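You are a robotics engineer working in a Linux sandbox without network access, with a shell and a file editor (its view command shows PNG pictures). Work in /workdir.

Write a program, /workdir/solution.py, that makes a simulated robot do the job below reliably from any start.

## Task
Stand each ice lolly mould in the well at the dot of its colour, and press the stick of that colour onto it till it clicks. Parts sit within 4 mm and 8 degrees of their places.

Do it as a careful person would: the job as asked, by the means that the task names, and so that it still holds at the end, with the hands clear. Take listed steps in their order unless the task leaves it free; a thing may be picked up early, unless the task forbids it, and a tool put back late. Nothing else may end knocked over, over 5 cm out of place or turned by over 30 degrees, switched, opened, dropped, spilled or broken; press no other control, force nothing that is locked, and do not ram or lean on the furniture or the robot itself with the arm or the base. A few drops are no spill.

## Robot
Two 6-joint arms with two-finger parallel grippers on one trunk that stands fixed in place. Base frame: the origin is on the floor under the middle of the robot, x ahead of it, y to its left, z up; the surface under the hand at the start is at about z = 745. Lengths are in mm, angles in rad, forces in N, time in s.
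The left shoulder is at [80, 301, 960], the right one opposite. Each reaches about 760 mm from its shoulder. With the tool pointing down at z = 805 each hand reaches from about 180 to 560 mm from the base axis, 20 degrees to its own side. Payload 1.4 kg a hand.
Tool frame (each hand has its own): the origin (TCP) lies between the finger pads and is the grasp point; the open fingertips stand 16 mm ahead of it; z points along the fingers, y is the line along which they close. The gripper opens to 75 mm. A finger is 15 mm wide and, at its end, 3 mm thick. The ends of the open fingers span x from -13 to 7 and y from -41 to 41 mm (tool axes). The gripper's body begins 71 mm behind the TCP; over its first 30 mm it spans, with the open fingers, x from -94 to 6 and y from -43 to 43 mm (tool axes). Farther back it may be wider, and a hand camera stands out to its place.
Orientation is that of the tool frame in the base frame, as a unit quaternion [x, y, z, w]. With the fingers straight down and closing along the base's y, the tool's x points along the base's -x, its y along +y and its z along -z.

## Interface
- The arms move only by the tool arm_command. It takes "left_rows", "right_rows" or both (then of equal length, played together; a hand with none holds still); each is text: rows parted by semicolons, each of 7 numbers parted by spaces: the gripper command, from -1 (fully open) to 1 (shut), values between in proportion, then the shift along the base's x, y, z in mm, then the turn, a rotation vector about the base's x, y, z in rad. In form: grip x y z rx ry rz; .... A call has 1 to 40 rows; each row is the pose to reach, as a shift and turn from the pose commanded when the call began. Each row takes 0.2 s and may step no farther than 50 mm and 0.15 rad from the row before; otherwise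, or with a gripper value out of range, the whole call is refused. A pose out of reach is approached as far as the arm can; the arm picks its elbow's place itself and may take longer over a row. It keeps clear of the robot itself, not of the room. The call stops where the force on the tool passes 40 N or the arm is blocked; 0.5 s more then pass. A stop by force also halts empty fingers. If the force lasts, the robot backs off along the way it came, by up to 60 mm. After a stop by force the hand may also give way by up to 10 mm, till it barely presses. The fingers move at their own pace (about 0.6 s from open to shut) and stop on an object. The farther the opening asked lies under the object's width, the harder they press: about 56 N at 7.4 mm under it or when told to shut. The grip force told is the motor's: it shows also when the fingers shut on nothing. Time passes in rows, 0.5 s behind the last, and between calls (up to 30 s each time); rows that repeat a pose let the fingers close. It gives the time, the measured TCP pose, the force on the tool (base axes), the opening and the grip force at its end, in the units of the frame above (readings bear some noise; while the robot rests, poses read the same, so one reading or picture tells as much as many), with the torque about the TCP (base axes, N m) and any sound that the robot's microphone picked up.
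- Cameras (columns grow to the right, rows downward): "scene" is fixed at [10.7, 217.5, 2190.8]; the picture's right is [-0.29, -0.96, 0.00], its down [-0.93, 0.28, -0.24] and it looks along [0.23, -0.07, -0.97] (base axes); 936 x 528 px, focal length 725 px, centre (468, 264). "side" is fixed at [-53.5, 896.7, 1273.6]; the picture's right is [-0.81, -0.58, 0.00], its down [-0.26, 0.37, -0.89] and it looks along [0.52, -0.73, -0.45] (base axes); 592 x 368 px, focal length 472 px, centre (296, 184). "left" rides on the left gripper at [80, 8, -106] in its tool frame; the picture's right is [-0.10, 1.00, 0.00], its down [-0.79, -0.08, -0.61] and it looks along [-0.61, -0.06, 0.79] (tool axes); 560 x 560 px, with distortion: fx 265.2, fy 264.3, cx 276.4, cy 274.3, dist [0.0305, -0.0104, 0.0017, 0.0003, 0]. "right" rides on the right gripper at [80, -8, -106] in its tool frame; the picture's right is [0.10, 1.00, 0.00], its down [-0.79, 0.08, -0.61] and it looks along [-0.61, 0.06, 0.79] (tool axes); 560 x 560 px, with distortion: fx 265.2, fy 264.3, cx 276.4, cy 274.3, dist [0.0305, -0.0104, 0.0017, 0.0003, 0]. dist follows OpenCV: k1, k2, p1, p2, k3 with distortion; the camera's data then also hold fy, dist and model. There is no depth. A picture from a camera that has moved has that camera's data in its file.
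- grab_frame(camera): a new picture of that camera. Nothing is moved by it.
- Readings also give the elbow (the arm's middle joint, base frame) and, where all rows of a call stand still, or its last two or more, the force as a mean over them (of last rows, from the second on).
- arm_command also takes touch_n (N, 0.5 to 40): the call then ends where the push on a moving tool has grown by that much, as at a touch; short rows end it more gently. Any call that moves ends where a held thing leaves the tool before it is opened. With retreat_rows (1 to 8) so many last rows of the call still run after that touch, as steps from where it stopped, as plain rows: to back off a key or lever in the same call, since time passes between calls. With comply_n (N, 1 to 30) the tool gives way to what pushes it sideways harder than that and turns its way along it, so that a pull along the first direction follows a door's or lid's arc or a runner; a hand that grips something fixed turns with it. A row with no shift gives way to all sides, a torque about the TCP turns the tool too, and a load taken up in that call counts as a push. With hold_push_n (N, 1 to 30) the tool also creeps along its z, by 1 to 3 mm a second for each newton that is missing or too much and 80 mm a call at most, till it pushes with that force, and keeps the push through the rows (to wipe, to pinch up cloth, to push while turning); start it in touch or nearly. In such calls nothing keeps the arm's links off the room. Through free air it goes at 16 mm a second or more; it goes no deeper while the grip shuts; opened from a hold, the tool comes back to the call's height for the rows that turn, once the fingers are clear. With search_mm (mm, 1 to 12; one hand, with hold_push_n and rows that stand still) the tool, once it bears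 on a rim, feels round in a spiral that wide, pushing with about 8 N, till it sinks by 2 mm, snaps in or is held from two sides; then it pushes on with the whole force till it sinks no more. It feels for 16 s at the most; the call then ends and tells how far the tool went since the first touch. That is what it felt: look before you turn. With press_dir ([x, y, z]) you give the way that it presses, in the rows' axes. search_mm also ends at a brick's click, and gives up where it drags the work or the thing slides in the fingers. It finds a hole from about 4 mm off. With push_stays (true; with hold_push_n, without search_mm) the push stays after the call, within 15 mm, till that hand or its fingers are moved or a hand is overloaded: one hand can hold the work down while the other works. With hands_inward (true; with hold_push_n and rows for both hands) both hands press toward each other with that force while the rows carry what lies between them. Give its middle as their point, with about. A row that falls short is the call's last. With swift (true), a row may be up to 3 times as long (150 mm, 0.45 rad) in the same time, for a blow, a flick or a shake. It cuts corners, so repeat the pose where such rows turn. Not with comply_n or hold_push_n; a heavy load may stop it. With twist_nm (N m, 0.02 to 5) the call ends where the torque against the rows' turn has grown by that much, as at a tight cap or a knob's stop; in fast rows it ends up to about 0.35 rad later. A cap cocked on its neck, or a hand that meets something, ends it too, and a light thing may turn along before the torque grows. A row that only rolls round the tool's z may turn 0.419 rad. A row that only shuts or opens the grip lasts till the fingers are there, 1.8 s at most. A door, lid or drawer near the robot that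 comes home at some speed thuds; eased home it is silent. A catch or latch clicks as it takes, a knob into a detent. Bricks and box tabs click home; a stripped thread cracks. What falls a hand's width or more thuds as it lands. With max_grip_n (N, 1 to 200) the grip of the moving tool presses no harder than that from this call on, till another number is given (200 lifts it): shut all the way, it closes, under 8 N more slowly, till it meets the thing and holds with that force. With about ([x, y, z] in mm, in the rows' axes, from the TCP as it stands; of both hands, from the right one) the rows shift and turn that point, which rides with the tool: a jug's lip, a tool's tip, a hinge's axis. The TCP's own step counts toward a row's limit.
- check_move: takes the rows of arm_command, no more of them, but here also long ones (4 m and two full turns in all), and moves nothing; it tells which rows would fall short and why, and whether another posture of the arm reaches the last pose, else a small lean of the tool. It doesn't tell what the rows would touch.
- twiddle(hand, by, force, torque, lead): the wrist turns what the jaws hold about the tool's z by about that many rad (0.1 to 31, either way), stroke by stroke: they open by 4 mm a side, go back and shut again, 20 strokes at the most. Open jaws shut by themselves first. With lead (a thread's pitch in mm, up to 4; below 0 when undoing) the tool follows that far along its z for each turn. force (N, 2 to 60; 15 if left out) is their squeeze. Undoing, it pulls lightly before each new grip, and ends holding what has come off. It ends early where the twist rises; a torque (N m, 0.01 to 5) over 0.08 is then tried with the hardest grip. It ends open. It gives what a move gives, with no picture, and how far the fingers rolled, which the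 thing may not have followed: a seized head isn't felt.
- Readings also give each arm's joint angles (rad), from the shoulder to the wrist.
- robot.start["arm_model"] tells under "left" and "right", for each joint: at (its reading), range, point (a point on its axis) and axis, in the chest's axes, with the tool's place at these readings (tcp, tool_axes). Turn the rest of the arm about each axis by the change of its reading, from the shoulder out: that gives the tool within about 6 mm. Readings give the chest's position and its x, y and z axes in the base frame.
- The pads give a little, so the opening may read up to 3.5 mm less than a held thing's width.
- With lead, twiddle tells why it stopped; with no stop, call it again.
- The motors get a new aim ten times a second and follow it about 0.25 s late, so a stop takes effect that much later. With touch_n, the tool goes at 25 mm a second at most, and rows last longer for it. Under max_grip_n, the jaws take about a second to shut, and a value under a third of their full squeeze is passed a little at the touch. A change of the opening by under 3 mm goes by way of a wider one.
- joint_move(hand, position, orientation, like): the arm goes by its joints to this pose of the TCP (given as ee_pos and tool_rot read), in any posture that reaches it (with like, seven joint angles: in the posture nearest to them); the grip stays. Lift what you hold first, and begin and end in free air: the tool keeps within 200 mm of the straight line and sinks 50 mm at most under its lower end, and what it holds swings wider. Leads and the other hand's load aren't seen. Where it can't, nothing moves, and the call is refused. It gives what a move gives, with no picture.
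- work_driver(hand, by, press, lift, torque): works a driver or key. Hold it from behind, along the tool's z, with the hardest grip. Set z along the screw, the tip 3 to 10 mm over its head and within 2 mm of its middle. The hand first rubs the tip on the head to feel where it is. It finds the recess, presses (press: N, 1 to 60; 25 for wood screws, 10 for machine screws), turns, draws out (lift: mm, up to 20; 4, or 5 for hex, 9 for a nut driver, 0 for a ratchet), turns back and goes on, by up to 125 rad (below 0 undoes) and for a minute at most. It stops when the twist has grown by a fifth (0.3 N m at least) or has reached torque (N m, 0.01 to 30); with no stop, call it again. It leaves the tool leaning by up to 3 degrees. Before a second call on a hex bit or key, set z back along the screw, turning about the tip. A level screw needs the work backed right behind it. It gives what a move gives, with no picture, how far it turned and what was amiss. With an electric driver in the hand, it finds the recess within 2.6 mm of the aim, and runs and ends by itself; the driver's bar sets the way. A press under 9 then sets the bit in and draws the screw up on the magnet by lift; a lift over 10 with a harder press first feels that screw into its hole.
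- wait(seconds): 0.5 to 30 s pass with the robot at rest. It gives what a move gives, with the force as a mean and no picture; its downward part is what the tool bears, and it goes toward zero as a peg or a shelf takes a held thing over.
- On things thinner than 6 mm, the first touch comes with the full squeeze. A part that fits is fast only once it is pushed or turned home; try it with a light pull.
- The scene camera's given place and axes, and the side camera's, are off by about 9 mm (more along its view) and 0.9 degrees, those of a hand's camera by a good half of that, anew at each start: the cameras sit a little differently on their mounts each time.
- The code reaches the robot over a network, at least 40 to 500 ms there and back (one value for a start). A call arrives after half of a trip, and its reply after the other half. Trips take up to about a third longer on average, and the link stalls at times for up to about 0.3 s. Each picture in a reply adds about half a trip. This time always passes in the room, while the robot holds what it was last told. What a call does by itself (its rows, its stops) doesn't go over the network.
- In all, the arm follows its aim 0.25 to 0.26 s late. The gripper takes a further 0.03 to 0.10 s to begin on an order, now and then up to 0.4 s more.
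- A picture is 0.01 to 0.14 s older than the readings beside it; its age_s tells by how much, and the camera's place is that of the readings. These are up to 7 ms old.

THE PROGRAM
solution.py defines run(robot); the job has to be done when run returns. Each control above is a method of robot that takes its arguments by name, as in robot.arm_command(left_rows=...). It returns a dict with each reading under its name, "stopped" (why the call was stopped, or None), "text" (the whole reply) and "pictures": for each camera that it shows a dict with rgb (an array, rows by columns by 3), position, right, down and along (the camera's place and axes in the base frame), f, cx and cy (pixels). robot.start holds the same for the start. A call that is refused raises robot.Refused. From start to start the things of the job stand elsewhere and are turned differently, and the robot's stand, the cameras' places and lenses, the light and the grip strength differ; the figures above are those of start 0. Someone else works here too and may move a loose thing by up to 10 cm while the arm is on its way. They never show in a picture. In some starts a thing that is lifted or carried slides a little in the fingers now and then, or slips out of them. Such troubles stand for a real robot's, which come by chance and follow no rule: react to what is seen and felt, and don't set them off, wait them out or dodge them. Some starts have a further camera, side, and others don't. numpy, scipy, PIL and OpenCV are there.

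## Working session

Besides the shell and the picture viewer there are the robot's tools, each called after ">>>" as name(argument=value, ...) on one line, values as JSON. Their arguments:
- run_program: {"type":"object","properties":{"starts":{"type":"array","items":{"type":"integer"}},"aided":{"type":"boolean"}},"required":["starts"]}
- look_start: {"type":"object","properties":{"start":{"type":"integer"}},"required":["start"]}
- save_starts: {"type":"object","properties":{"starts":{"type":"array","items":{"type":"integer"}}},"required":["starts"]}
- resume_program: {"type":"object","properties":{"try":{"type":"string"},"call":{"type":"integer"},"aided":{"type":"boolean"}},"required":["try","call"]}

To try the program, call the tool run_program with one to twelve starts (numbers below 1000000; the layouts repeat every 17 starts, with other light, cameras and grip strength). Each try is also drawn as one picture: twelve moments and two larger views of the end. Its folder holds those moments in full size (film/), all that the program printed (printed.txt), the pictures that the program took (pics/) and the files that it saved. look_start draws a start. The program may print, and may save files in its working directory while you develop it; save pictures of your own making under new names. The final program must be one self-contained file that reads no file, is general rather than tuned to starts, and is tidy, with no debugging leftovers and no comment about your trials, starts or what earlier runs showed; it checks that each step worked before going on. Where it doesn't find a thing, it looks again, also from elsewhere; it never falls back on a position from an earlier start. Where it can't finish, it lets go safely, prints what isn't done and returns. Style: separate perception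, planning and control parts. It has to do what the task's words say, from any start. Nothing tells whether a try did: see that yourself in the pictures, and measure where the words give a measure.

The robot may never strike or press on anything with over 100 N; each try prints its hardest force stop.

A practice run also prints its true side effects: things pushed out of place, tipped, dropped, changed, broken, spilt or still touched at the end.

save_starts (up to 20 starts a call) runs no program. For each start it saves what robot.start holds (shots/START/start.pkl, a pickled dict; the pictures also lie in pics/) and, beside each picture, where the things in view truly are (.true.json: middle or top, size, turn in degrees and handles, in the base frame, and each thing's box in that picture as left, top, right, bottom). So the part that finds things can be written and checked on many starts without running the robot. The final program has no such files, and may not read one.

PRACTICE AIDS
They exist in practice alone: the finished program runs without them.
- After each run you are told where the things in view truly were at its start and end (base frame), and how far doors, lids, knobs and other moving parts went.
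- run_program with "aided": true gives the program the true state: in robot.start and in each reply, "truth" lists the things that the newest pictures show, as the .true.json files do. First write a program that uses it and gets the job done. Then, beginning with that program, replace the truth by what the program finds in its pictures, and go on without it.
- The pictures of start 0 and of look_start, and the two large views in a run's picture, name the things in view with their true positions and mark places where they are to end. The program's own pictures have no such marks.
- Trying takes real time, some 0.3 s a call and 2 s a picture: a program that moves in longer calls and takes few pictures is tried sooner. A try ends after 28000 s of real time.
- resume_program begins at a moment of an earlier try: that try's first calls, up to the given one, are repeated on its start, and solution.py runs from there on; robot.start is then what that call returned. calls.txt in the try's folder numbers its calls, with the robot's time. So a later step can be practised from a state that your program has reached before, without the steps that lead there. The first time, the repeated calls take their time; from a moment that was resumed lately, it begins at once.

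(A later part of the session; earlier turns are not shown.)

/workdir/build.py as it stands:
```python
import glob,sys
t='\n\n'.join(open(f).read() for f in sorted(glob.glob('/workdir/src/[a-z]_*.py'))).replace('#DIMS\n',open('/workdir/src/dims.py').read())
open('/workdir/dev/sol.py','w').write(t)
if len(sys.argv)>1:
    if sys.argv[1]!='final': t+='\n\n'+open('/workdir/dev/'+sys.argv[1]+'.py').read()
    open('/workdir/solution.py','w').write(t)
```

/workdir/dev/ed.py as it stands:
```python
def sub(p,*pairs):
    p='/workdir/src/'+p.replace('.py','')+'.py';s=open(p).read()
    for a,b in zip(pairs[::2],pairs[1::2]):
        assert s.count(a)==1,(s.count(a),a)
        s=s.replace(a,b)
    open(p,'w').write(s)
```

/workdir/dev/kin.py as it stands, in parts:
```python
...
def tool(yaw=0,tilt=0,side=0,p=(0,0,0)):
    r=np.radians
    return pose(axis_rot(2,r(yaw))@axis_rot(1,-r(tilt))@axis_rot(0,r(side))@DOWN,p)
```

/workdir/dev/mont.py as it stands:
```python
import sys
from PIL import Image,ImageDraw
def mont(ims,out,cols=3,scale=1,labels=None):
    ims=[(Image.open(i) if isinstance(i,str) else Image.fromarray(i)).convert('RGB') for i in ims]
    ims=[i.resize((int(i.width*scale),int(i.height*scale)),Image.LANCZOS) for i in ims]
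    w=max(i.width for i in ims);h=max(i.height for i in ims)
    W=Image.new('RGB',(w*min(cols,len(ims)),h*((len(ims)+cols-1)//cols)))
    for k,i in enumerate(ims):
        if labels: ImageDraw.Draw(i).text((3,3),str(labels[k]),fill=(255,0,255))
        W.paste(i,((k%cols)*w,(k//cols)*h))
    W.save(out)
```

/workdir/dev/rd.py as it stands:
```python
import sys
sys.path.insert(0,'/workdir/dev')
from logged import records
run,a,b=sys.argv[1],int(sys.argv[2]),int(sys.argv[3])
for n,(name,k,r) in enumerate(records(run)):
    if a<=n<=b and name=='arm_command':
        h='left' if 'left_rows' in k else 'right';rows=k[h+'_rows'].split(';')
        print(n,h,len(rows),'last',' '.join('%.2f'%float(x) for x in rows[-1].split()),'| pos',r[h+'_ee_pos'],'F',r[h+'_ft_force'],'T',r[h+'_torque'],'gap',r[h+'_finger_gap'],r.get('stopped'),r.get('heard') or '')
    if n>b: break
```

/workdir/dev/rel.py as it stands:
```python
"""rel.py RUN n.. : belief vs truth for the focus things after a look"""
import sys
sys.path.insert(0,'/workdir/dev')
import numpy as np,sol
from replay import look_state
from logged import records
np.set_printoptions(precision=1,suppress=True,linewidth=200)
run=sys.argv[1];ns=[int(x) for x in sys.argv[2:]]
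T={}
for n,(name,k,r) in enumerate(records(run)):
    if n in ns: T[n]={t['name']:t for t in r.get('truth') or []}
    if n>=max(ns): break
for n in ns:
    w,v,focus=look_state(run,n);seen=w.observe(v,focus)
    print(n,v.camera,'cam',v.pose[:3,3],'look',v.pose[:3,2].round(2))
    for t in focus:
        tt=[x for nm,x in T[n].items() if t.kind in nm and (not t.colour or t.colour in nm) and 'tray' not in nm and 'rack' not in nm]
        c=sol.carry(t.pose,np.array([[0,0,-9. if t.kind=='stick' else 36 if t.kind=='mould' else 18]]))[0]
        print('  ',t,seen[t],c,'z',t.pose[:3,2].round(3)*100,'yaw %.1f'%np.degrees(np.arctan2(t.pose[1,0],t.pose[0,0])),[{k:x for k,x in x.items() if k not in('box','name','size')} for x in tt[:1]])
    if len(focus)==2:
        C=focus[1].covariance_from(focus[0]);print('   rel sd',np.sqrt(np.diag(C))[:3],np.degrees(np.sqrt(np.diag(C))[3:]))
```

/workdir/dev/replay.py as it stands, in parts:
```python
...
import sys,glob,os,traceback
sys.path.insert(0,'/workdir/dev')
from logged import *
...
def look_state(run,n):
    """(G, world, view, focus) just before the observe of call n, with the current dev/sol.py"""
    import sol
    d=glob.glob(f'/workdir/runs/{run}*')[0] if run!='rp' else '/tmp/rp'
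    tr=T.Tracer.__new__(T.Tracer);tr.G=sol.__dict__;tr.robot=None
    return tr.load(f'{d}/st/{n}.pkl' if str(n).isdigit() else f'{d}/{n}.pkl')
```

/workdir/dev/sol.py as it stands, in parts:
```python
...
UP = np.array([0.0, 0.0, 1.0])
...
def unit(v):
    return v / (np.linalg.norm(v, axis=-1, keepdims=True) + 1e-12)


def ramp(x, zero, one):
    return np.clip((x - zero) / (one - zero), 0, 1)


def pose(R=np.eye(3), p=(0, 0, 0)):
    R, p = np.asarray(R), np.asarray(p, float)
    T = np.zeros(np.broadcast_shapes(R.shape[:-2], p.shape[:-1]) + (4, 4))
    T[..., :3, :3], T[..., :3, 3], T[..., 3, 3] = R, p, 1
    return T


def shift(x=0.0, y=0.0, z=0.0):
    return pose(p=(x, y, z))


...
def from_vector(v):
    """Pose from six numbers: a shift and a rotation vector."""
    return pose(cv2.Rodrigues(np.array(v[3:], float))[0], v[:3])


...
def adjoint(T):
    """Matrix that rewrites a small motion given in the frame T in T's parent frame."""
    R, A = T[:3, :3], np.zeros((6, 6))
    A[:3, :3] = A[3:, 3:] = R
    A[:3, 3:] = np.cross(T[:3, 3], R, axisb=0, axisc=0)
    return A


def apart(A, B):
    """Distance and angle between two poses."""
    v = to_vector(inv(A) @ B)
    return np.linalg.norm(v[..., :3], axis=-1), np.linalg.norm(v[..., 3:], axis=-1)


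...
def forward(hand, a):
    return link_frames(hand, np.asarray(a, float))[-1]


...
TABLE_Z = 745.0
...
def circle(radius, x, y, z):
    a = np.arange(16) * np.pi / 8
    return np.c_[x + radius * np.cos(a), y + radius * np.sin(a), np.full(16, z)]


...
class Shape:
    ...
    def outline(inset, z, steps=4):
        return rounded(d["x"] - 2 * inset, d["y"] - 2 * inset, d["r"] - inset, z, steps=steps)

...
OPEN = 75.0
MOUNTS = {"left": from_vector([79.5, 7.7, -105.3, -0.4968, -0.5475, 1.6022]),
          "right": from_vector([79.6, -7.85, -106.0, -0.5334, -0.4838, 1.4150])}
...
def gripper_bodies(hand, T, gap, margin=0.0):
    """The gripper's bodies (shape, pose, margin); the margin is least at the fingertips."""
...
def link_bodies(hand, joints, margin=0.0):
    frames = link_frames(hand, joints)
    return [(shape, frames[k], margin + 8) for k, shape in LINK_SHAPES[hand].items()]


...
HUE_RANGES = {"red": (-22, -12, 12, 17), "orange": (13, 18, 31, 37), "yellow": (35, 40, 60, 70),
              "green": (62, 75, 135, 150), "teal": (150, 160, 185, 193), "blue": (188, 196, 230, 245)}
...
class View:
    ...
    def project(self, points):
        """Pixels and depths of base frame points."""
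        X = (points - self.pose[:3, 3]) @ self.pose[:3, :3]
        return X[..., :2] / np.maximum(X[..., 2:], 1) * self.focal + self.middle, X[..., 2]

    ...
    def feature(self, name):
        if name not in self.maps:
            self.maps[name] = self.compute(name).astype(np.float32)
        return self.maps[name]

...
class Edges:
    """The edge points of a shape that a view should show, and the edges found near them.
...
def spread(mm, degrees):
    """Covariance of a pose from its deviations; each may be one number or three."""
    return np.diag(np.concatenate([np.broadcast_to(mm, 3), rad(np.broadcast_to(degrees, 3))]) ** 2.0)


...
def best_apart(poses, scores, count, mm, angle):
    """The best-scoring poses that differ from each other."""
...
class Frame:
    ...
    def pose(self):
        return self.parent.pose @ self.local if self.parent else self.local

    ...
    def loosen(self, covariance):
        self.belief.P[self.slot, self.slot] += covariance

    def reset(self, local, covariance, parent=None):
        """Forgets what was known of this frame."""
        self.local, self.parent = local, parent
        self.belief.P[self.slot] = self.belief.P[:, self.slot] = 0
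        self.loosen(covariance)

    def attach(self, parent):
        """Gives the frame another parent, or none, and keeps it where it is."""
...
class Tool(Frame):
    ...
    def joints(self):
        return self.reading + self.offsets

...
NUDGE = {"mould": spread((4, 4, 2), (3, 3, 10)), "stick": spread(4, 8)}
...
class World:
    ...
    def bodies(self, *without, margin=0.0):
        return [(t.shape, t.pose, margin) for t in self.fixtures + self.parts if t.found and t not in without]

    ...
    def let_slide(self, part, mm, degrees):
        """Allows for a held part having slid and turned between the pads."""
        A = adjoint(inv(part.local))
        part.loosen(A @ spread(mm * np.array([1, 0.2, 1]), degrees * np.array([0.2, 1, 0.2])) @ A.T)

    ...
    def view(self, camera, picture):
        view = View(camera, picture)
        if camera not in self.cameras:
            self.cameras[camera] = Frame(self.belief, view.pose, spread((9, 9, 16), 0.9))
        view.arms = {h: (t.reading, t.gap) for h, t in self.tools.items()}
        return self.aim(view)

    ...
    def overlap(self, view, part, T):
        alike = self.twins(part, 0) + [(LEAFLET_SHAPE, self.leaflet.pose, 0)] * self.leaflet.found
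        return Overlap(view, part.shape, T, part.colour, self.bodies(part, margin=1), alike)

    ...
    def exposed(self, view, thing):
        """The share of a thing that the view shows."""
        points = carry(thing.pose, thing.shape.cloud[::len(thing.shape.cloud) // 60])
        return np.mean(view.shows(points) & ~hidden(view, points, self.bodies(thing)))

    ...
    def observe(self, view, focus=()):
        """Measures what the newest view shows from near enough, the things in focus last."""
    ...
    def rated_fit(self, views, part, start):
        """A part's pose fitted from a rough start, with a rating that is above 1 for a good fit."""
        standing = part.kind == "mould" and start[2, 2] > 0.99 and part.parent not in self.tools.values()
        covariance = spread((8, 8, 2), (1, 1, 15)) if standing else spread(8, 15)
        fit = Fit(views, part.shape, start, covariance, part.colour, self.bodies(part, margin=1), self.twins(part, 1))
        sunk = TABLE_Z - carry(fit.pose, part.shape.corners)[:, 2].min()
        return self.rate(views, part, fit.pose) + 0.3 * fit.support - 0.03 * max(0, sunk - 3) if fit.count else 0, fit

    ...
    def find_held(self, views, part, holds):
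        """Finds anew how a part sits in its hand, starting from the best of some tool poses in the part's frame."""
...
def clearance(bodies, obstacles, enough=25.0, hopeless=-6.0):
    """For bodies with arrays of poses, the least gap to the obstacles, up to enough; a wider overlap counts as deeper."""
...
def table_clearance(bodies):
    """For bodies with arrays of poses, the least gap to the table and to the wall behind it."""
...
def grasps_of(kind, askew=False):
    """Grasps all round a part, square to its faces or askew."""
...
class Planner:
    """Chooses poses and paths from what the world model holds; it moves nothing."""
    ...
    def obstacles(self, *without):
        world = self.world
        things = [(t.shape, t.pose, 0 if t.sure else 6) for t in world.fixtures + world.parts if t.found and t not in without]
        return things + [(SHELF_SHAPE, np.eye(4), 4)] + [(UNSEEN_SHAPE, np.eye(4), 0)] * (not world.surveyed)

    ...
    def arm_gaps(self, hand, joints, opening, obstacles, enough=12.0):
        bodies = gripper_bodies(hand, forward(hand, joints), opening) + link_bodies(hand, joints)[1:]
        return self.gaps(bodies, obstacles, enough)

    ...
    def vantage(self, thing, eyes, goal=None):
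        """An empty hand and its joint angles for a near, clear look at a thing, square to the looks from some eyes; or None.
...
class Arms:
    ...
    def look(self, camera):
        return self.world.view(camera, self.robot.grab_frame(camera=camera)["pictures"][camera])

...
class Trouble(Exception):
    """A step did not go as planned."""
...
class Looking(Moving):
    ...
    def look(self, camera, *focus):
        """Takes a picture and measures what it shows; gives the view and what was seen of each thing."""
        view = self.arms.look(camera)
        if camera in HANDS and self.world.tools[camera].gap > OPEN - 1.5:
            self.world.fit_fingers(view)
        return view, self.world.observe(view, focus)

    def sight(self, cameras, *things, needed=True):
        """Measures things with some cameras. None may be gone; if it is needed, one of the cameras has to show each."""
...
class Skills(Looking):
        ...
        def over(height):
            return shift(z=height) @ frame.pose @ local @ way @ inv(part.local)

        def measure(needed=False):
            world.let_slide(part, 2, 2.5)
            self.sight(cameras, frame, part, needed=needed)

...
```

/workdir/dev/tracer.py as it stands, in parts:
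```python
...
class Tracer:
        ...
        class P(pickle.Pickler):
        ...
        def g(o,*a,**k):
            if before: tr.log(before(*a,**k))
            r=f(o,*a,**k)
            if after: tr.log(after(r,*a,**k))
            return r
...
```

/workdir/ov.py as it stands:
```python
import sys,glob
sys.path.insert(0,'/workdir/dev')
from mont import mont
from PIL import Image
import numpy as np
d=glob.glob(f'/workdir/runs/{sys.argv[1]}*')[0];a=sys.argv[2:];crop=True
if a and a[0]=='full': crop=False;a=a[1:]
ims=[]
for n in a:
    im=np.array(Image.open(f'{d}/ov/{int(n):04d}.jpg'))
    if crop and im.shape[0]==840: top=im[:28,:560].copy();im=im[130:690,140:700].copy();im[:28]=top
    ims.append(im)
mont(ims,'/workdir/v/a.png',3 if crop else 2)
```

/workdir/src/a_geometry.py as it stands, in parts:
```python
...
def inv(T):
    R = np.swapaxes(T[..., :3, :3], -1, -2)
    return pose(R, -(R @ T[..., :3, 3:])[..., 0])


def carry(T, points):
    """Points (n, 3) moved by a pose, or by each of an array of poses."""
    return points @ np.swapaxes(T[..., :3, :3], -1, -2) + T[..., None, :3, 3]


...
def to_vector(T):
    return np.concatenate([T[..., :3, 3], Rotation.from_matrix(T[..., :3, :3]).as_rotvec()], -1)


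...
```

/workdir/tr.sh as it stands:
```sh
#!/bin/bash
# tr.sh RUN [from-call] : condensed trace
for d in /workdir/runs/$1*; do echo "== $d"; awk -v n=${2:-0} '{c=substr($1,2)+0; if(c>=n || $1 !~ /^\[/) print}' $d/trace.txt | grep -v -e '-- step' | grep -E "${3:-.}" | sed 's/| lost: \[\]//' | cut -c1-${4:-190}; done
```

```bash
cd /workdir; ./tr.sh 020_start6 238 . 200 | cut -c1-180 | grep -v "adjusted\|push [0-6] \|settle" | head -80; python3 dev/rd.py 020_start6 92 101;  python3 ov.py 020_start6 78 98 108 119 137 214
```

```text
== /workdir/runs/020_start6
[238 t526 r843]   took gap 11.1 of 11.9 F [-1.1  0.2  0.1]
[239 t526 r844]   look right blue stick:True 1.3mm 2.5d 
[241 t529 r852]   look right blue stick:True 0.3mm 0.8d 
[241 t529 r852] HANDOVER blue stick from right h0 ah7 mis-0/-0 sp20 c2.4 cost 6.0
[245 t544 r874]   look left blue stick:True 4.1mm 1.5d 
[247 t546 r879]   look left blue stick:True 0.5mm 0.3d 
[251 t552 r886]   took gap 10.9 of 10.6 F [ 0.9 -1.5  0.3]
[256 t561 r903]   look left blue stick:True 1.0mm 1.6d 
[256 t561 r903] SEAT blue stick left tooltilt 26
[257 t567 r911]   vantage right[ 331.9 -109.1  971.6]
[260 t574 r923]   look left blue mould:None 0.5mm 0.1d; blue stick:True 0.9mm 0.9d; relerr [1.  0.6 1.2] | lost: ['green stick']
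[261 t574 r925]   look right blue mould:True 2.4mm 0.2d; blue stick:False 2.3mm 0.3d; relerr [-0.   0.6  1.2] | lost: ['blue stick']
[261 t574 r925] TROUBLE the blue stick isn't seen where it was expected
[261 t574 r925]   vantage right[283.5  56.8 906.5]
[263 t581 r935]   look right green stick:True 1.4mm 0.4d 
[263 t581 r935] EXAMINE blue stick
[264 t581 r937]   find_held 1.06
[264 t581 r937]   examined 1.06
[264 t581 r937] SEAT blue stick left tooltilt 27
[266 t589 r949]   vantage right[ 465.2 -168.8  970. ]
[269 t596 r960]   look left blue mould:None 0.7mm 0.1d; blue stick:True 1.0mm 6.0d; relerr [-1.2  2.1 -1.2] | lost: ['green stick']
[270 t596 r962]   look right blue mould:True 0.9mm 0.1d; blue stick:False 0.6mm 0.1d; relerr [-1.2  2.1 -1.2] | lost: ['blue stick']
[270 t596 r962] TROUBLE the blue stick isn't seen where it was expected
[270 t596 r962]   vantage right[231.9 152.5 905.1]
[272 t602 r973]   look right green stick:True 1.8mm 0.4d 
[272 t602 r973] EXAMINE blue stick
[273 t602 r975]   find_held 1.10
[273 t602 r975]   examined 1.10
[273 t602 r975] SEAT blue stick left tooltilt 30
[275 t611 r986]   vantage None
[276 t611 r988]   look left blue mould:None 1.0mm 0.1d; blue stick:True 0.5mm 10.3d; relerr [-2.   1.7 -2.5] | lost: ['green stick']
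[276 t611 r988] TROUBLE the blue mould isn't seen where it was expected
[276 t611 r988]   vantage right[428.2 -83.9 938.1]
[279 t620 r1002]   look right blue mould:True 0.3mm 0.1d 
[279 t620 r1002]   vantage right[302.3   5.1 921.8]
[282 t627 r1013]   look right green stick:True 1.1mm 0.1d | lost: ['blue stick']
[282 t627 r1013] EXAMINE blue stick
[283 t627 r1015]   find_held 0.96
[286 t639 r1027]   look left  
[286 t639 r1027]   vantage right[ 270.  -198.2  973.6]
[289 t646 r1034]   look right blue stick:True 2.4mm 10.6d 
[289 t646 r1034]   find_held 1.10
[289 t646 r1034]   examined 1.10
[289 t646 r1034] SEAT blue stick left tooltilt 28
[292 t658 r1045]   vantage None
[293 t658 r1046]   look left blue mould:None 0.6mm 0.1d; blue stick:True 1.2mm 1.1d; relerr [1.2 0.2 0.2] | lost: ['green stick']
[293 t658 r1046] TROUBLE the blue mould isn't seen where it was expected
[293 t658 r1047]   vantage right[ 514.6 -143.9  896.7]
[296 t666 r1055]   look right blue mould:True 0.3mm 0.1d 
[296 t666 r1055]   vantage right[396.6 -66.8 946.5]
[298 t670 r1061]   look right green stick:True 0.8mm 0.1d 
[298 t670 r1061] SEAT blue stick left tooltilt 29
[300 t679 r1069]   vantage None
[301 t679 r1070]   look left blue mould:None 0.1mm 0.0d; blue stick:True 1.1mm 0.6d; relerr [ 0.6 -0.1  0.1] | lost: ['green stick']
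[301 t679 r1070] TROUBLE the blue mould isn't seen where it was expected
[301 t679 r1071]   vantage right[331.7 -12.3 884.6]
[303 t685 r1078]   look right blue mould:True 1.2mm 0.2d | lost: ['blue stick']
[303 t685 r1078]   vantage right[ 377.5 -106.7  936.4]
[305 t688 r1082]   look right green stick:True 0.6mm 0.2d | lost: ['blue stick']
[305 t688 r1082] EXAMINE blue stick
[306 t688 r1084]   find_held 1.06
[306 t688 r1084]   examined 1.06
[306 t688 r1084] SEAT blue stick left tooltilt 27
[308 t695 r1092]   vantage right[ 585.2 -178.1  960.7]
[311 t704 r1103]   look left blue mould:None 0.6mm 0.1d; blue stick:True 0.6mm 6.8d; relerr [ 0.8  1.1 -1. ] | lost: ['green stick']
[312 t704 r1105]   look right blue mould:True 4.2mm 0.4d; blue stick:True 4.6mm 2.5d; relerr [-0.   1.5  0.7] 
[313 t708 r1108]    glide F [0.2 0.4 0.3] off [ 3.1 35.7  0.2]
[314 t708 r1110]   look left blue mould:None 1.1mm 0.1d; blue stick:True 0.8mm 0.5d; relerr [ 0.4 -0.2  0. ] | lost: ['green stick']
[315 t708 r1112]   look right blue mould:True 0.2mm 0.1d; blue stick:True 0.3mm 0.8d; relerr [ 0.3 -0.1  0.3] 
[319 t714 r1121]    push -0 F [0.5 0.2 0.6] off [ 2.5 23.   0.4]
[323 t720 r1129]    push 8 F [-2.6  0.4  8.9] off [5.  4.8 1.9]
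[324 t722 r1132]    push 11 F [-2.9  0.5 11.9] off [4.5 4.2 2.3]
[325 t723 r1134]    push 14 F [-2.4  1.5 14.4] off [4.8 3.6 2.6]
[326 t725 r1136]    push 18 F [-1.4 -1.  19.2] off [5.4 2.5 2.9]
[327 t727 r1139]   !! None snap
[327 t727 r1139]    push 23 F [-2.   1.3 22.8] off [ 4.8 -4.3  3.3]
[331 t731 r1145]   look left blue mould:None 0.2mm 0.1d; blue stick:True 0.4mm 0.4d 
[332 t731 r1147]   look right blue mould:True 0.6mm 0.2d; blue stick:True 0.8mm 0.6d 
[332 t731 r1147]   HOME blue stick [0.3 0.3 0.4] true [573.0, 180.0, 818.0] tilt 0
92 right 1 last 0.22 0.00 0.00 0.00 0.00 0.00 0.00 | pos [421.7, 77.0, 822.3] F [0.5, -1.6, 0.1] T [0.03, 0.02, -0.02] gap 29.4 None 
93 right 5 last 0.22 18.81 -1.48 -25.47 0.01 0.01 0.00 | pos [437.1, 76.7, 797.4] F [-1.4, -2.2, -0.1] T [0.0, 0.01, 0.0] gap 29.4 None 
95 right 3 last 0.22 -0.94 -0.27 -0.84 -0.01 -0.02 0.01 | pos [438.1, 79.3, 793.2] F [0.5, 1.2, 0.4] T [-0.03, 0.0, -0.04] gap 29.4 None 
96 right 3 last 0.22 1.17 -2.77 0.67 0.00 0.01 -0.02 | pos [438.2, 76.8, 793.8] F [-0.3, -0.5, -0.4] T [0.0, 0.02, 0.03] gap 29.4 None 
97 right 6 last 0.22 13.01 1.48 -22.35 0.01 0.02 0.01 | pos [450.9, 75.9, 774.0] F [-1.3, -1.4, 1.4] T [0.0, 0.02, 0.01] gap 29.4 None 
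99 right 1 last 1.00 0.00 0.00 0.00 0.00 0.00 0.00 | pos [452.2, 78.7, 775.2] F [-1.3, -1.4, 0.3] T [0.02, -0.04, 0.0] gap 2.6 None 
100 right 1 last 0.22 0.00 0.00 0.00 0.00 0.00 0.00 | pos [453.6, 79.8, 775.4] F [-0.2, -0.6, 0.6] T [0.01, 0.01, 0.02] gap 29.4 None 
101 right 8 last 0.22 -33.29 7.43 55.66 0.01 -0.01 0.00 | pos [421.5, 84.8, 819.0] F [0.2, 1.7, 0.1] T [0.01, 0.0, 0.0] gap 29.4 None 
```

View /workdir/v/a.png

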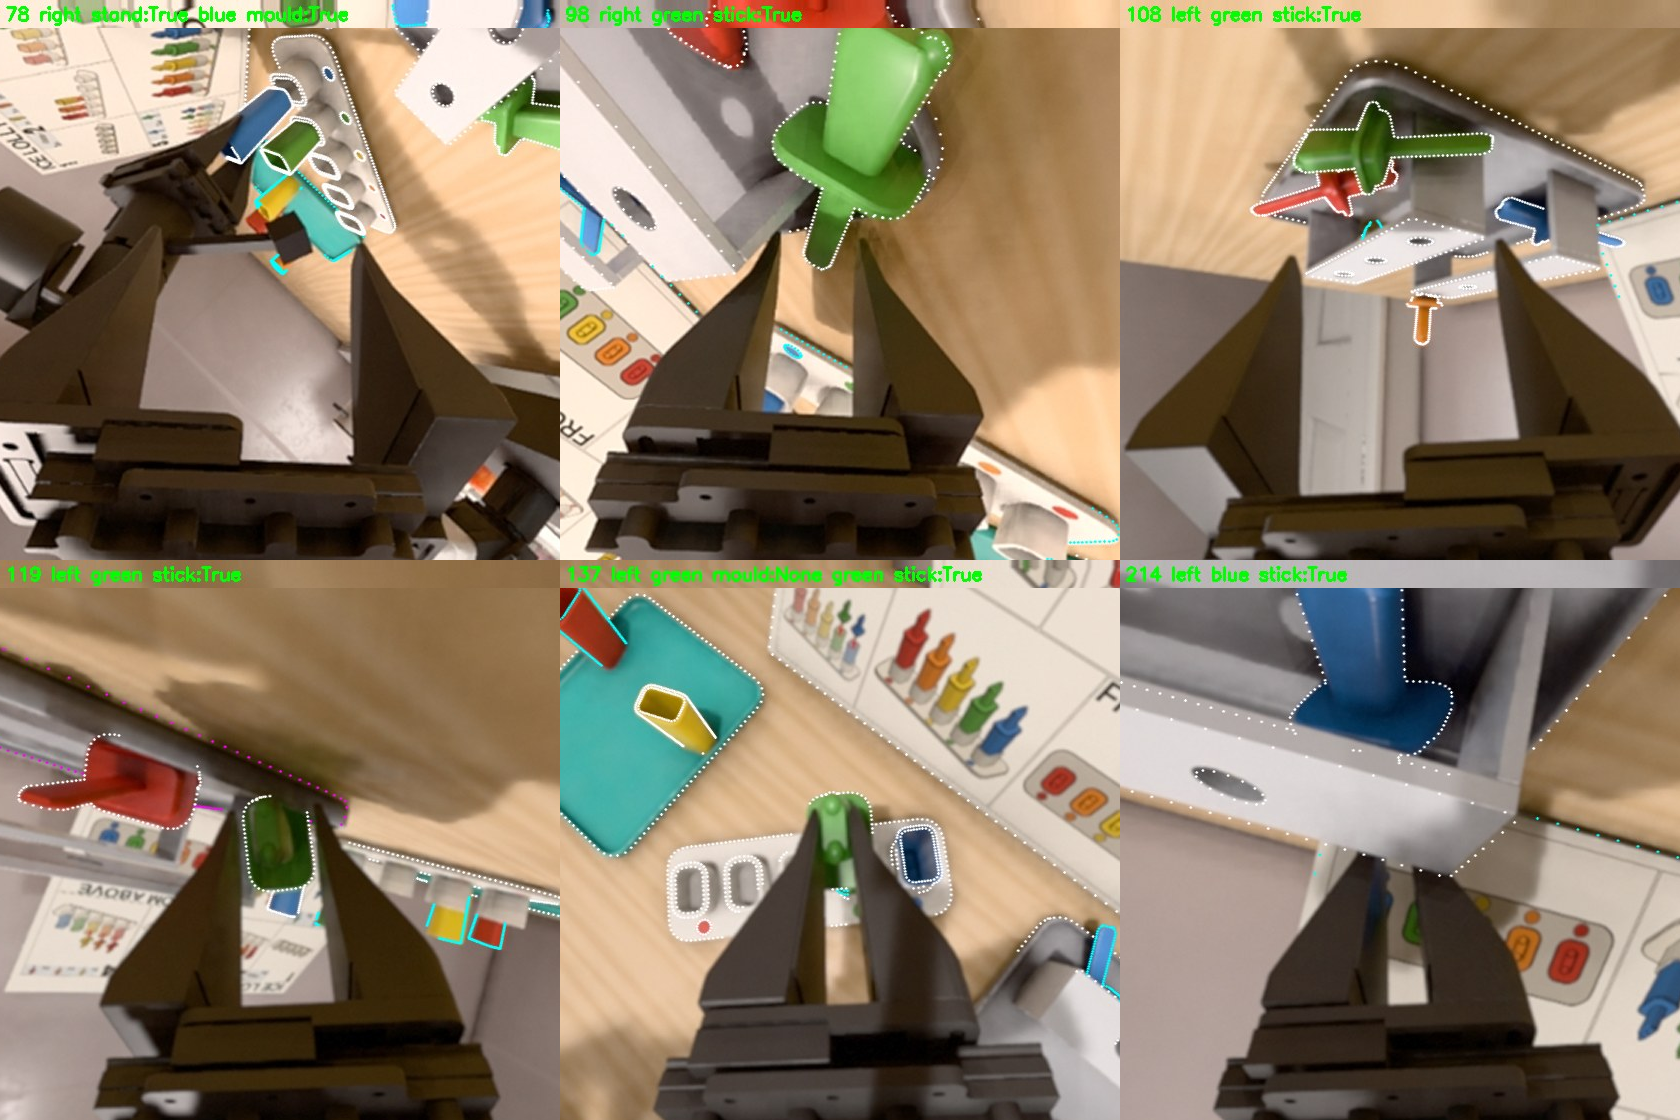

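```bash
cd /workdir; cat > ovz.py <<'E'
"""ovz.py RUN n:thing .. : zoomed raw+overlay around a thing (e.g. 260:gs)"""
import sys
sys.path.insert(0,'/workdir/dev')
import numpy as np,cv2,sol
from replay import look_state
from mont import mont
ims=[]
for a in sys.argv[2:]:
    n,c=a.split(':');w,v,focus=look_state(sys.argv[1],n)
    t=[t for t in w.parts+w.fixtures if (t.colour and t.colour[0]+t.kind[0]==c) or t.kind==c][0]
    info=[]
    ag=w.agrees
    def agrees(view,th,fit,cov):
        r=ag(view,th,fit,cov)
        if th is t:
            m=sol.to_vector(sol.inv(th.pose)@fit.pose);info.append('n%d s%.2f m%.0f f%.2f'%(fit.count,fit.support,m@np.linalg.solve(cov,m),w.overlap(view,th,fit.pose).filled if th.colour else 0))
        return r
    w.agrees=agrees;seen=w.observe(v,focus)
    px=v.project(sol.carry(t.pose,t.shape.corners))[0];mid=(px.min(0)+px.max(0))/2;half=max(np.ptp(px,axis=0).max()*.7,35);z=210/half
    M=np.array([[z,0,210-z*mid[0]],[0,z,210-z*mid[1]]]);im=cv2.warpAffine((255*(v.rgb/255.)**.8).astype(np.uint8),M,(420,420),flags=cv2.INTER_CUBIC)
    for p in sol.Edges(v,t.shape,t.pose,t.colour,w.bodies(t)).pixels: cv2.circle(im,tuple(((p*z+M[:,2])*8).astype(int)),8,(255,255,255),-1,cv2.LINE_AA,3)
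    o=w.overlap(v,t,t.pose) if t.colour else None
    for k,s in enumerate([f'{n} {v.camera} {t} {seen.get(t)} exp%.2f'%w.exposed(v,t)]+info+(['hit%.0f miss%.0f'%(o.hit,o.miss)] if o else [])): cv2.putText(im,s,(3,15+16*k),0,.5,(255,0,255),2)
    ims.append(im)
mont(ims,'/workdir/v/a.png',4)
E
export OMP_NUM_THREADS=1 OPENBLAS_NUM_THREADS=1; python3 ovz.py 020_start6 260:gs 260:bs 261:bs 270:bs 276:bs 282:bs 103:bm 119:rack
```

```text
(no output)
```

View /workdir/v/a.png

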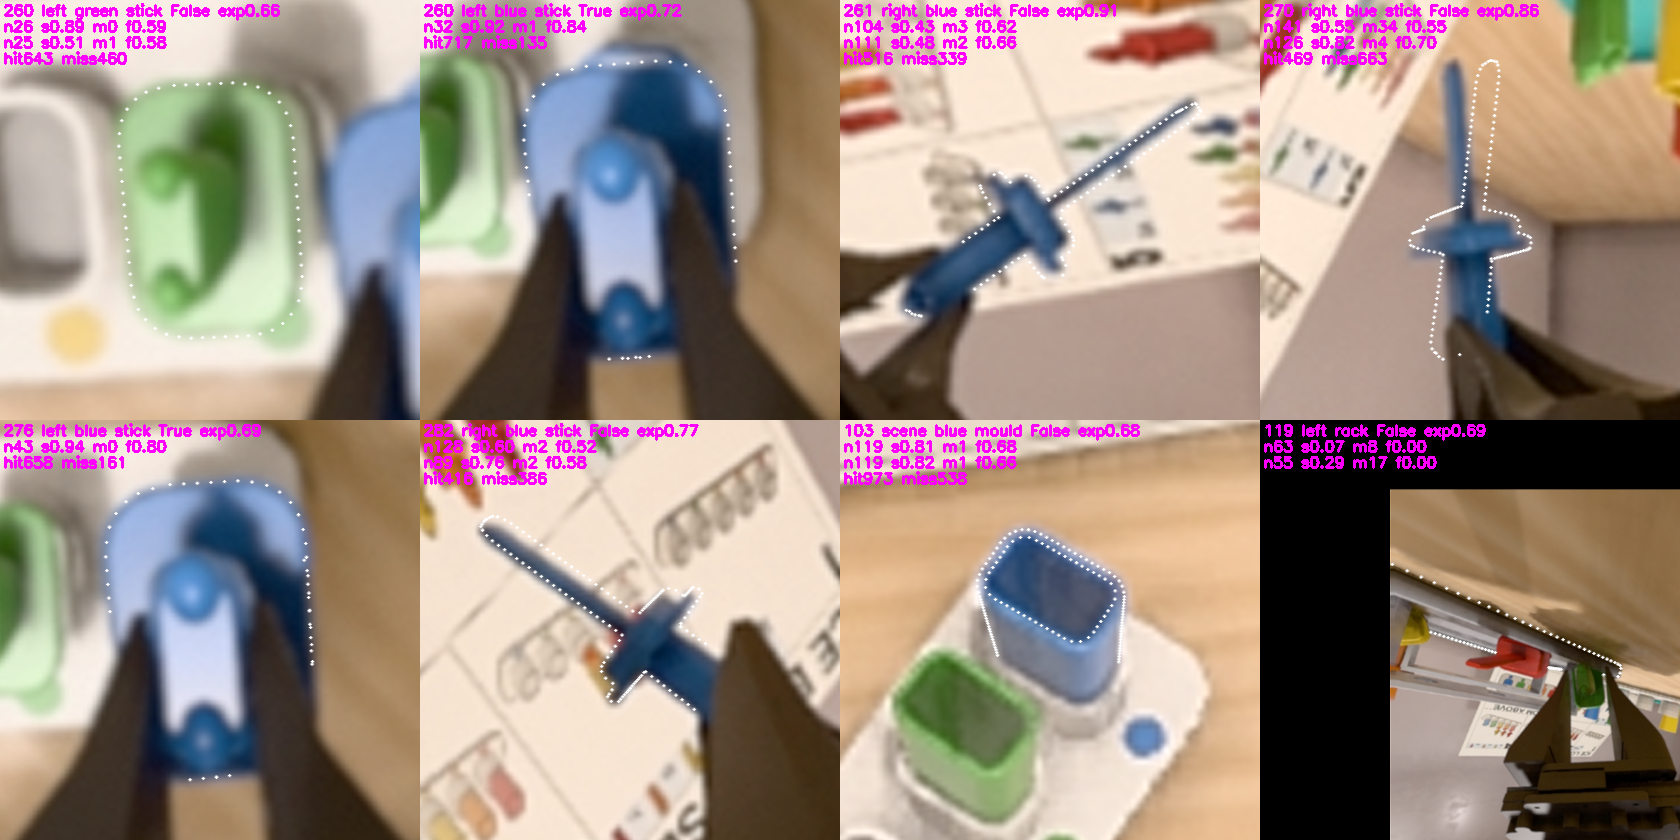

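```bash
cd /workdir; export OMP_NUM_THREADS=1 OPENBLAS_NUM_THREADS=1; python3 dev/rel.py 020_start6 241 245 247 256 260 261 269 270 276 311 312 315 2>&1 | grep -v mould | cut -c1-200; python3 ovz.py 020_start6 245:bs 247:bs 256:bs 261:bs 269:bs 311:bs 312:bs 315:bs
```

```text
241 right cam [417.8  25.7 937.6] look [-0.6  0.5 -0.7]
   blue stick True [329.3 117.2 829.9] z [-66.   69.6 -28.3] yaw -48.8 [{'centre': [321.0, 120.0, 831.0], 'yaw': -50.0, 'tilt': 106, 'foot_top_z': [804.0, 857.0]}]
245 left cam [428.4  98.  936.4] look [-0.6 -0.8 -0.1]
   blue stick True [314.9 -98.4 879.3] z [45.5 85.  26.5] yaw 137.0 [{'centre': [308.0, -96.0, 879.0], 'yaw': 137.0, 'tilt': 75, 'foot_top_z': [843.0, 915.0]}]
247 left cam [421.   72.2 930.8] look [-0.6 -0.8 -0.2]
   blue stick True [314.8 -98.2 879.5] z [45.6 84.9 26.7] yaw 136.7 [{'centre': [308.0, -96.0, 879.0], 'yaw': 137.0, 'tilt': 75, 'foot_top_z': [843.0, 915.0]}]
256 left cam [419.2  48.8 918.6] look [-0.6 -0.8 -0.2]
   blue stick True [314.6 -99.  879.3] z [45.7 84.3 28.4] yaw 135.2 [{'centre': [307.0, -96.0, 878.0], 'yaw': 137.0, 'tilt': 76, 'foot_top_z': [842.0, 915.0]}]
260 left cam [ 603.5  192.2 1097.4] look [-0.2 -0.1 -1. ]
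   blue stick True [580.5 176.  913.5] z [  0.   0. 100.] yaw 136.7 [{'centre': [571.0, 179.0, 914.0], 'yaw': 138.0, 'tilt': 4, 'foot_top_z': [867.0, 961.0]}]
   rel sd [0.9 1.1 2. ] [0.9 1.2 1.1]
261 right cam [ 322.8 -116.7  972. ] look [ 0.4  0.9 -0.1]
   blue stick False [580.4 176.  913.5] z [  0.   0. 100.] yaw 136.7 [{'centre': [572.0, 179.0, 914.0], 'yaw': 138.0, 'tilt': 4, 'foot_top_z': [867.0, 961.0]}]
   rel sd [0.9 1.1 2. ] [0.9 1.2 1.1]
269 left cam [ 590.8  209.8 1095.9] look [-0.1 -0.2 -1. ]
   blue stick True [581.2 179.4 911.3] z [ 8.1 -8.1 99.3] yaw 137.5 [{'centre': [574.0, 181.0, 914.0], 'yaw': 139.0, 'tilt': 9, 'foot_top_z': [866.0, 963.0]}]
   rel sd [1.  1.1 2.8] [4.3 0.7 1.7]
270 right cam [ 456.1 -177.9  972.3] look [0.3 1.  0.1]
   blue stick False [581.2 179.4 911.3] z [ 8.1 -8.1 99.3] yaw 137.5 [{'centre': [574.0, 181.0, 914.0], 'yaw': 139.0, 'tilt': 9, 'foot_top_z': [866.0, 963.0]}]
   rel sd [1.  1.1 2.8] [4.3 0.7 1.7]
276 left cam [ 591.7  192.6 1105.1] look [-0.1 -0.1 -1. ]
   blue stick True [580.4 178.  917.1] z [ 15.1 -10.6  98.3] yaw -43.4 [{'centre': [574.0, 180.0, 921.0], 'yaw': 138.0, 'tilt': 4, 'foot_top_z': [874.0, 967.0]}]
   rel sd [0.9 1.  2.6] [5.9 0.7 1.6]
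311 left cam [ 594.2  202.4 1099.2] look [-0.1 -0.2 -1. ]
   blue stick True [583.  176.8 913.9] z [-9.4  4.5 99.5] yaw -43.5 [{'centre': [574.0, 180.0, 916.0], 'yaw': 138.0, 'tilt': 6, 'foot_top_z': [868.0, 964.0]}]
   rel sd [0.8 1.  2.6] [0.8 1.3 1.4]
312 right cam [ 580.2 -188.8  959.5] look [-0.3  1.  -0. ]
   blue stick True [582.1 177.2 915.6] z [-5.5  3.  99.8] yaw -44.0 [{'centre': [574.0, 180.0, 916.0], 'yaw': 138.0, 'tilt': 6, 'foot_top_z': [868.0, 964.0]}]
   rel sd [0.7 0.8 0.7] [0.7 0.9 1.3]
315 right cam [ 580.1 -188.7  959.8] look [-0.3  1.  -0. ]
   blue stick True [580.3 175.5 852.2] z [  1.9   1.  100. ] yaw -43.3 [{'centre': [572.0, 180.0, 853.0], 'yaw': 139.0, 'tilt': 5, 'foot_top_z': [806.0, 901.0]}]
   rel sd [0.5 0.7 0.7] [0.7 0.8 1. ]
```

View /workdir/v/a.png

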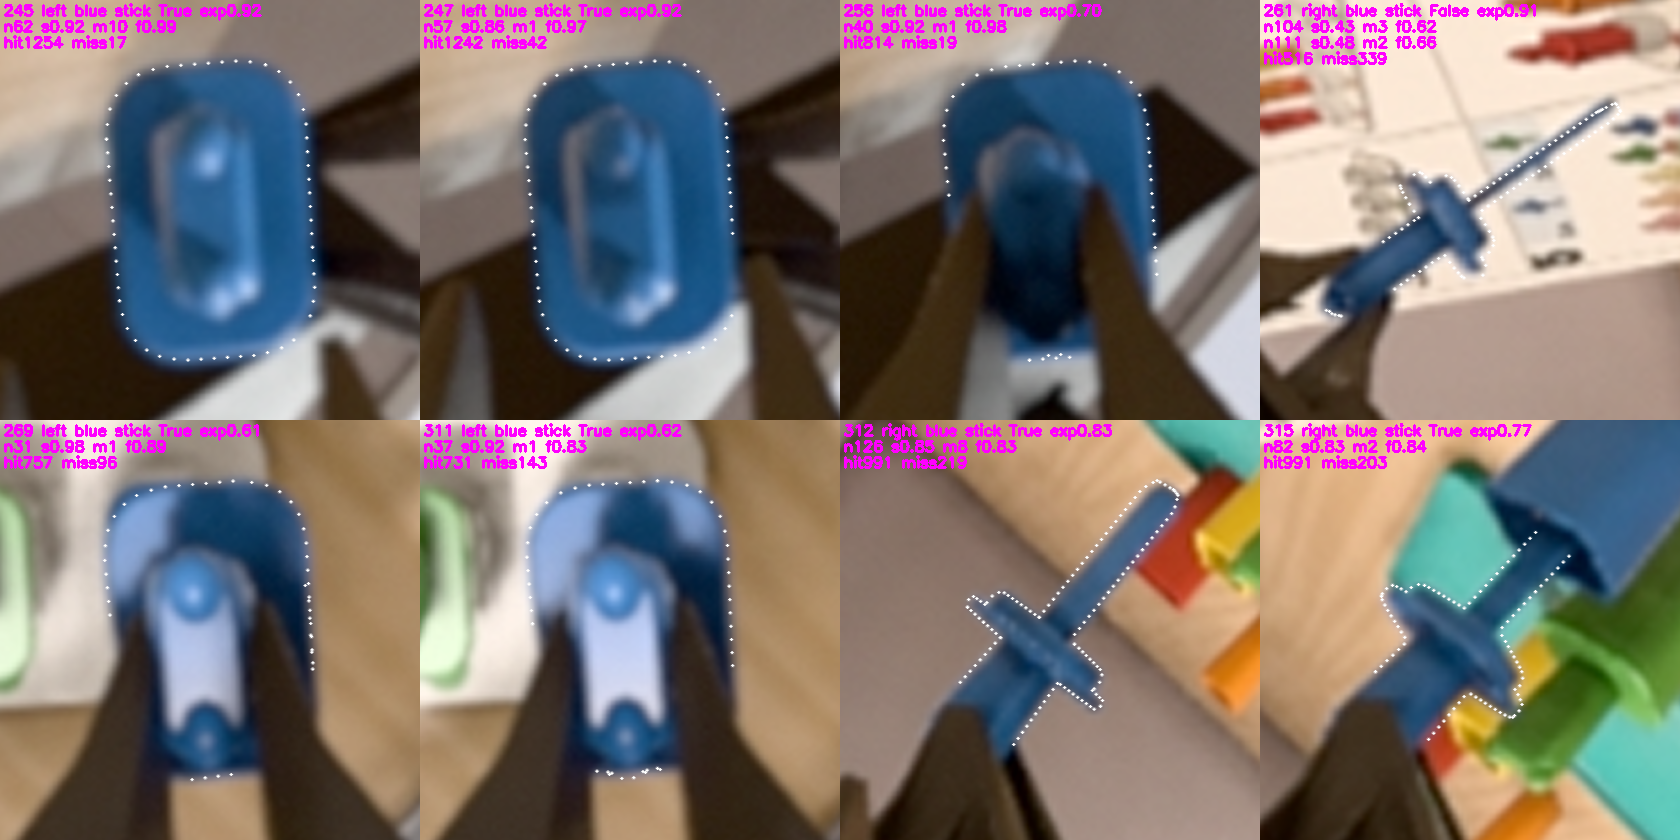

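```bash
cd /workdir; export OMP_NUM_THREADS=1 OPENBLAS_NUM_THREADS=1; cat > /tmp/e2.py <<'E'
import sys
sys.path.insert(0,'/workdir/dev')
from ed import sub
sub('c_vision',
'''            return np.maximum.reduce([self.feature(colour), shaded, ramp(value, 50, 25)])
''','''            a, b, c, d = HUE_RANGES[colour]
            glare = ramp(hue, a, b) * ramp(hue, d, c) * ramp(saturation, 0.06, 0.14) * ramp(value, 130, 180) * (colour != "orange")
            return np.maximum.reduce([self.feature(colour), shaded, glare, ramp(value, 50, 25)])
''',
'''        strong = ramp(saturation, 0.35, 0.55) if name == "red" else ramp(saturation, 0.2, 0.4)
''','''        strong = ramp(saturation, 0.35, 0.55) if name == "red" else ramp(saturation + 0.1 * ramp(value, 150, 220), 0.2, 0.4)
''',
'''        self.hit = self.miss = self.stray = 0.0
''','''        self.hit = self.miss = self.hole = self.stray = 0.0
''',
'''    """How well a shape at a pose covers the pixels of its colour; areas are in square mm."""
''','''    """How well a shape at a pose covers the pixels of its colour, in square mm; a hole is a miss well inside the outline."""
''',
'''        self.miss = area * float(ramp(maybe[visible], 0.6, 0).sum())
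''','''        missing = ramp(maybe, 0.6, 0) * visible
        self.miss = area * float(missing.sum())
        self.hole = area * float((missing * cv2.erode(canvas, np.ones((3, 3), np.uint8))[canvas > 0][on]).sum())
''',
'''        return self.hit / (self.hit + self.miss + 1)

    @property
    def share(self):
        return self.hit / (self.hit + self.miss + self.stray + 1)
''','''        return self.hit / (self.hit + self.hole + 0.3 * (self.miss - self.hole) + 1)
''')
sub('e_world',
'''    def let_slide(self, part, mm, degrees):
        """Allows for a held part having slid and turned between the pads."""
        A = adjoint(inv(part.local))
        part.loosen(A @ spread(mm * np.array([1, 0.2, 1]), degrees * np.array([0.2, 1, 0.2])) @ A.T)
''','''    def let_slide(self, part, mm, degrees):
        part.loosen(sliding(part.local, mm, degrees))
''',
'''@lru_cache(None)
def probes(kind):''','''def sliding(local, mm, degrees, rocking=0.15):
    """Covariance of a part, at a pose in its tool's frame, that slides and turns between the pads but hardly rocks on them."""
    A = adjoint(inv(local) @ shift(-2, 0, 6))
    return A @ spread(mm * np.array([1, 0.5 * rocking, 1]), degrees * np.array([rocking, 1, rocking])) @ A.T


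@lru_cache(None)
def probes(kind):''',
'''    def arm_bodies(self''','''    def in_hand(self, part):
        return part.parent in self.tools.values()

    def arm_bodies(self''',
'''        return not thing.colour or self.overlap(view, thing, fit.pose).filled > 0.8
''','''        return not thing.colour or self.overlap(view, thing, fit.pose).filled > (0.65 if fit.support > 0.8 else 0.8)
''',
'''        nudge = NUDGE.get(thing.kind, spread((4, 4, 0), (0, 0, 3)))
        for extra in (0 * nudge, nudge):
''','''        nudge = sliding(thing.local, 5, 12, 0.3) if self.in_hand(thing) else NUDGE.get(thing.kind, spread((4, 4, 0), (0, 0, 3)))
        for extra in (0 * nudge, nudge):
''',
'''            return False if overlap.miss > 100 and overlap.filled < 0.7 else None
        return False if exposed > 0.6 and fit.support < 0.35 and thing is not self.leaflet else None
''','''            return False if overlap.hole > 80 and overlap.filled < 0.7 else None
        plain = exposed > 0.6 and view.pose[2, 3] > TABLE_Z + 120 and thing is not self.leaflet
        return False if plain and fit.support < 0.35 else None
''',
'''        standing = part.kind == "mould" and start[2, 2] > 0.99 and part.parent not in self.tools.values()
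        covariance = spread((8, 8, 2), (1, 1, 15)) if standing else spread(8, 15)
''','''        covariance = spread((8, 8, 2), (1, 1, 15)) if part.kind == "mould" and start[2, 2] > 0.99 else spread(8, 15)
        if self.in_hand(part):
            covariance = sliding(inv(part.parent.pose) @ start, 8, 15) + spread(1, 0.5)
''',
'''        for part in parts:
            part.found = False
''','''        for part in parts:
            part.found = False
            part.attach(None)
''',
'''        rating, fit = max((self.rated_fit(views, part, T) for T in [part.pose] + best_apart(poses, scores, 12, 6, 0.3)), key=lambda r: r[0])
        part.sure, part.rating = rating > 0.98, rating
        if rating > 0.7:
            part.reset(inv(tool.pose) @ fit.pose, 3 * fit.covariance + spread(1, 1), tool)
''','''        rated = [self.rated_fit(views, part, T) for T in [part.pose] + best_apart(poses, scores, 12, 6, 0.3)]
        rating, fit = max(rated, key=lambda r: r[0] + 0.04 * (r is rated[0]))
        part.sure, part.rating = rating > 0.98, rating
        if rating > 0.7:
            local = inv(tool.pose) @ fit.pose
            part.reset(local, 3 * fit.covariance + sliding(local, 2, 5), tool)
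''')
sub('g_planner',
'''            order = np.argsort(costs)[:min(150, np.isfinite(costs).sum())]
            if len(order):
                order = order[self.arm_gaps(hand, joints[order], OPEN, self.obstacles() + sum(arms, []), 25.0) > 22]
            screens = world.bodies(thing) + [(shape, T, 2) for shape, T, _ in arms[-1]]
            for k in order[:50]:
''','''            costs[table_clearance(gripper_bodies(hand, tools, OPEN)) < 30] = np.inf
            order, clear = np.argsort(costs)[:np.isfinite(costs).sum()], []
            while len(order) and len(clear) < 30:
                some, order = order[:100], order[100:]
                bodies = gripper_bodies(hand, tools[some], OPEN) + link_bodies(hand, joints[some])[1:]
                clear += list(some[clearance(bodies, self.obstacles() + sum(arms, []), 23.0, 22.0) > 22])
            screens = world.bodies(thing) + [(shape, T, 2) for shape, T, _ in arms[-1]]
            for k in clear[:50]:
''',
'''self.random.uniform(a, b, 1500) for a, b in ((-2.4, 2.4), (0, 1.3), (-1.2, 1.2), (190, 400))''','''self.random.uniform(a, b, 4000) for a, b in ((-2.4, 2.4), (0, 1.4), (-1.6, 1.6), (190, 430))''',
'''            lean = np.arccos(np.clip(-tools[:, 2, 2], -1, 1))
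''','''            lean = np.arccos(np.clip(-tools[:, 2, 2], -1, 1))
            end_on = ramp(unit(tools[:, :3, :3] @ MOUNTS[hand][:3, 3])[:, 2], 0.88, 1)
''',
'''least) + 1.5 * grasps["hold"][fit]
''','''least) + 1.5 * grasps["hold"][fit] + end_on
''')
sub('i_skills',
'''        if not min(grasp["width"] - 2.8, 4) < tool.gap + 0.2 < grasp["opening"] - 4:
            raise Trouble(f"the fingers have missed the {part}")
        off = pose(p=(inv(part.pose @ grasp["pose"]) @ tool.pose)[:3, 3] * (1, 0, 1))
        askew = to_vector(grasp["held"] @ inv(grasp["pose"]))
        part.reset(inv(grasp["held"] @ off), spread(1.5, 3) + 0.6 * np.outer(askew, askew), tool)
        part.width, part.home = tool.gap + 1.5, False
''','''        if not 0.8 < tool.gap < grasp["opening"] - 4:
            raise Trouble(f"the fingers have missed the {part}")
        local = inv(grasp["held"] @ from_vector(to_vector(inv(part.pose @ grasp["pose"]) @ tool.pose) * (1, 0, 1, 0, 1, 0)))
        askew = to_vector(grasp["held"] @ inv(grasp["pose"]))
        part.reset(local, sliding(local, 2, 4, 0.4) + 0.6 * np.outer(askew, askew), tool)
        part.width, part.home, part.sure = tool.gap + 1.5, False, abs(tool.gap + 1 - grasp["width"]) < 3.5
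''',
'''            if careful and not self.look(hand, part)[1][part]:
                world.find_held([self.arms.look(hand)], part, np.array([grasp["pose"], grasp["held"]]))
''','''            if not part.sure or careful and not self.look(hand, part)[1][part]:
                world.find_held([self.arms.look(hand)], part, holds_at(part, tool.gap, 0.5 + 1.6 * (not part.sure)))
''',
'''        grasps = grasps_of(part.kind)
        holds = grasps["held"][np.abs(grasps["width"] - world.tools[hand].gap - 1) < 4]
        views =''','''        holds = holds_at(part, world.tools[hand].gap)
        views =''',
'''not p.sure and p.parent not in world.tools.values()]''','''not p.sure and not world.in_hand(p)]''',
'''        def measure(needed=False):
            world.let_slide(part, 2, 2.5)
            self.sight(cameras, frame, part, needed=needed)
''','''        def measure():
            world.let_slide(part, 2, 2.5)
            self.sight(cameras, frame, part, needed=False)
''',
'''[(over(35) @ MOUNTS[hand])[:3, 3]], over(35))''','''carry(over(35), np.array([(300, 0, 0), (0, 0, -300)])), over(35))''',
'''        measure(needed=True)
''','''        measure()
''')
sub('f_grasps',
'''def varied(''','''def holds_at(part, gap, angle=np.pi):
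    """The tool poses, in a held part's frame, that fit the fingers' gap and lie within an angle of the supposed one."""
    grasps, supposed = grasps_of(part.kind), inv(part.local)
    mm, turned = apart(supposed, grasps["held"])
    return np.concatenate([supposed[None], grasps["held"][(np.abs(grasps["width"] - gap - 1) < 4) & (turned <= angle) & (mm < 30 * angle)]])


def varied(''')
E
python3 /tmp/e2.py; python3 build.py; cat > dev/t24.py <<'E'
import sys,time
sys.path.insert(0,'/workdir/dev')
import numpy as np,sol
from sol import *
from replay import look_state
np.set_printoptions(precision=1,suppress=True,linewidth=200)
for n in (37,74,137,185,276,293):
    w,v,focus=look_state('020_start6',n);P=Planner(w);part=focus[1];T=shift(z=-60)@w.tools['left'].pose
    for k in range(2):
        t=time.time();r=P.vantage(part,carry(T,np.array([(300,0,0),(0,0,-300)])),T);eye=(forward(*r)@MOUNTS[r[0]])[:3,3] if r else None
        d=part.centre-60*UP-eye
        print(n,part,eye,'dist %.0f'%np.linalg.norm(d),'along closing %.2f'%abs(unit(d)@T[:3,1]),'%.1fs'%(time.time()-t))
E
python3 dev/t24.py;  python3 ovz.py 020_start6 260:gs 260:bs 261:bs 270:bs 276:bs 282:bs 103:bm 103:gs
```

```text
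37 green mould [646.6 -48.3 886.3] dist 288 along closing 0.92 0.7s
37 green mould [648.1 -52.  891.8] dist 293 along closing 0.91 0.2s
74 blue mould [ 616.1 -145.   893.4] dist 333 along closing 0.73 0.2s
74 blue mould [ 602.  -153.6  926.2] dist 348 along closing 0.68 0.2s
137 green stick [ 612.5 -195.4  942.4] dist 419 along closing 0.80 0.3s
137 green stick [ 515.8 -194.7  933.6] dist 413 along closing 0.65 0.1s
185 green stick [605.3 -72.1 919.4] dist 295 along closing 0.82 0.1s
185 green stick [598.9 -55.7 922.8] dist 278 along closing 0.81 0.1s
276 blue stick [ 590.  -192.9  957.2] dist 383 along closing 0.68 0.2s
276 blue stick [ 571.8 -181.   927.8] dist 365 along closing 0.65 0.2s
293 blue stick [ 590.4 -193.1  954.8] dist 384 along closing 0.68 0.2s
293 blue stick [ 572.1 -181.1  925.4] dist 365 along closing 0.65 0.2s
```

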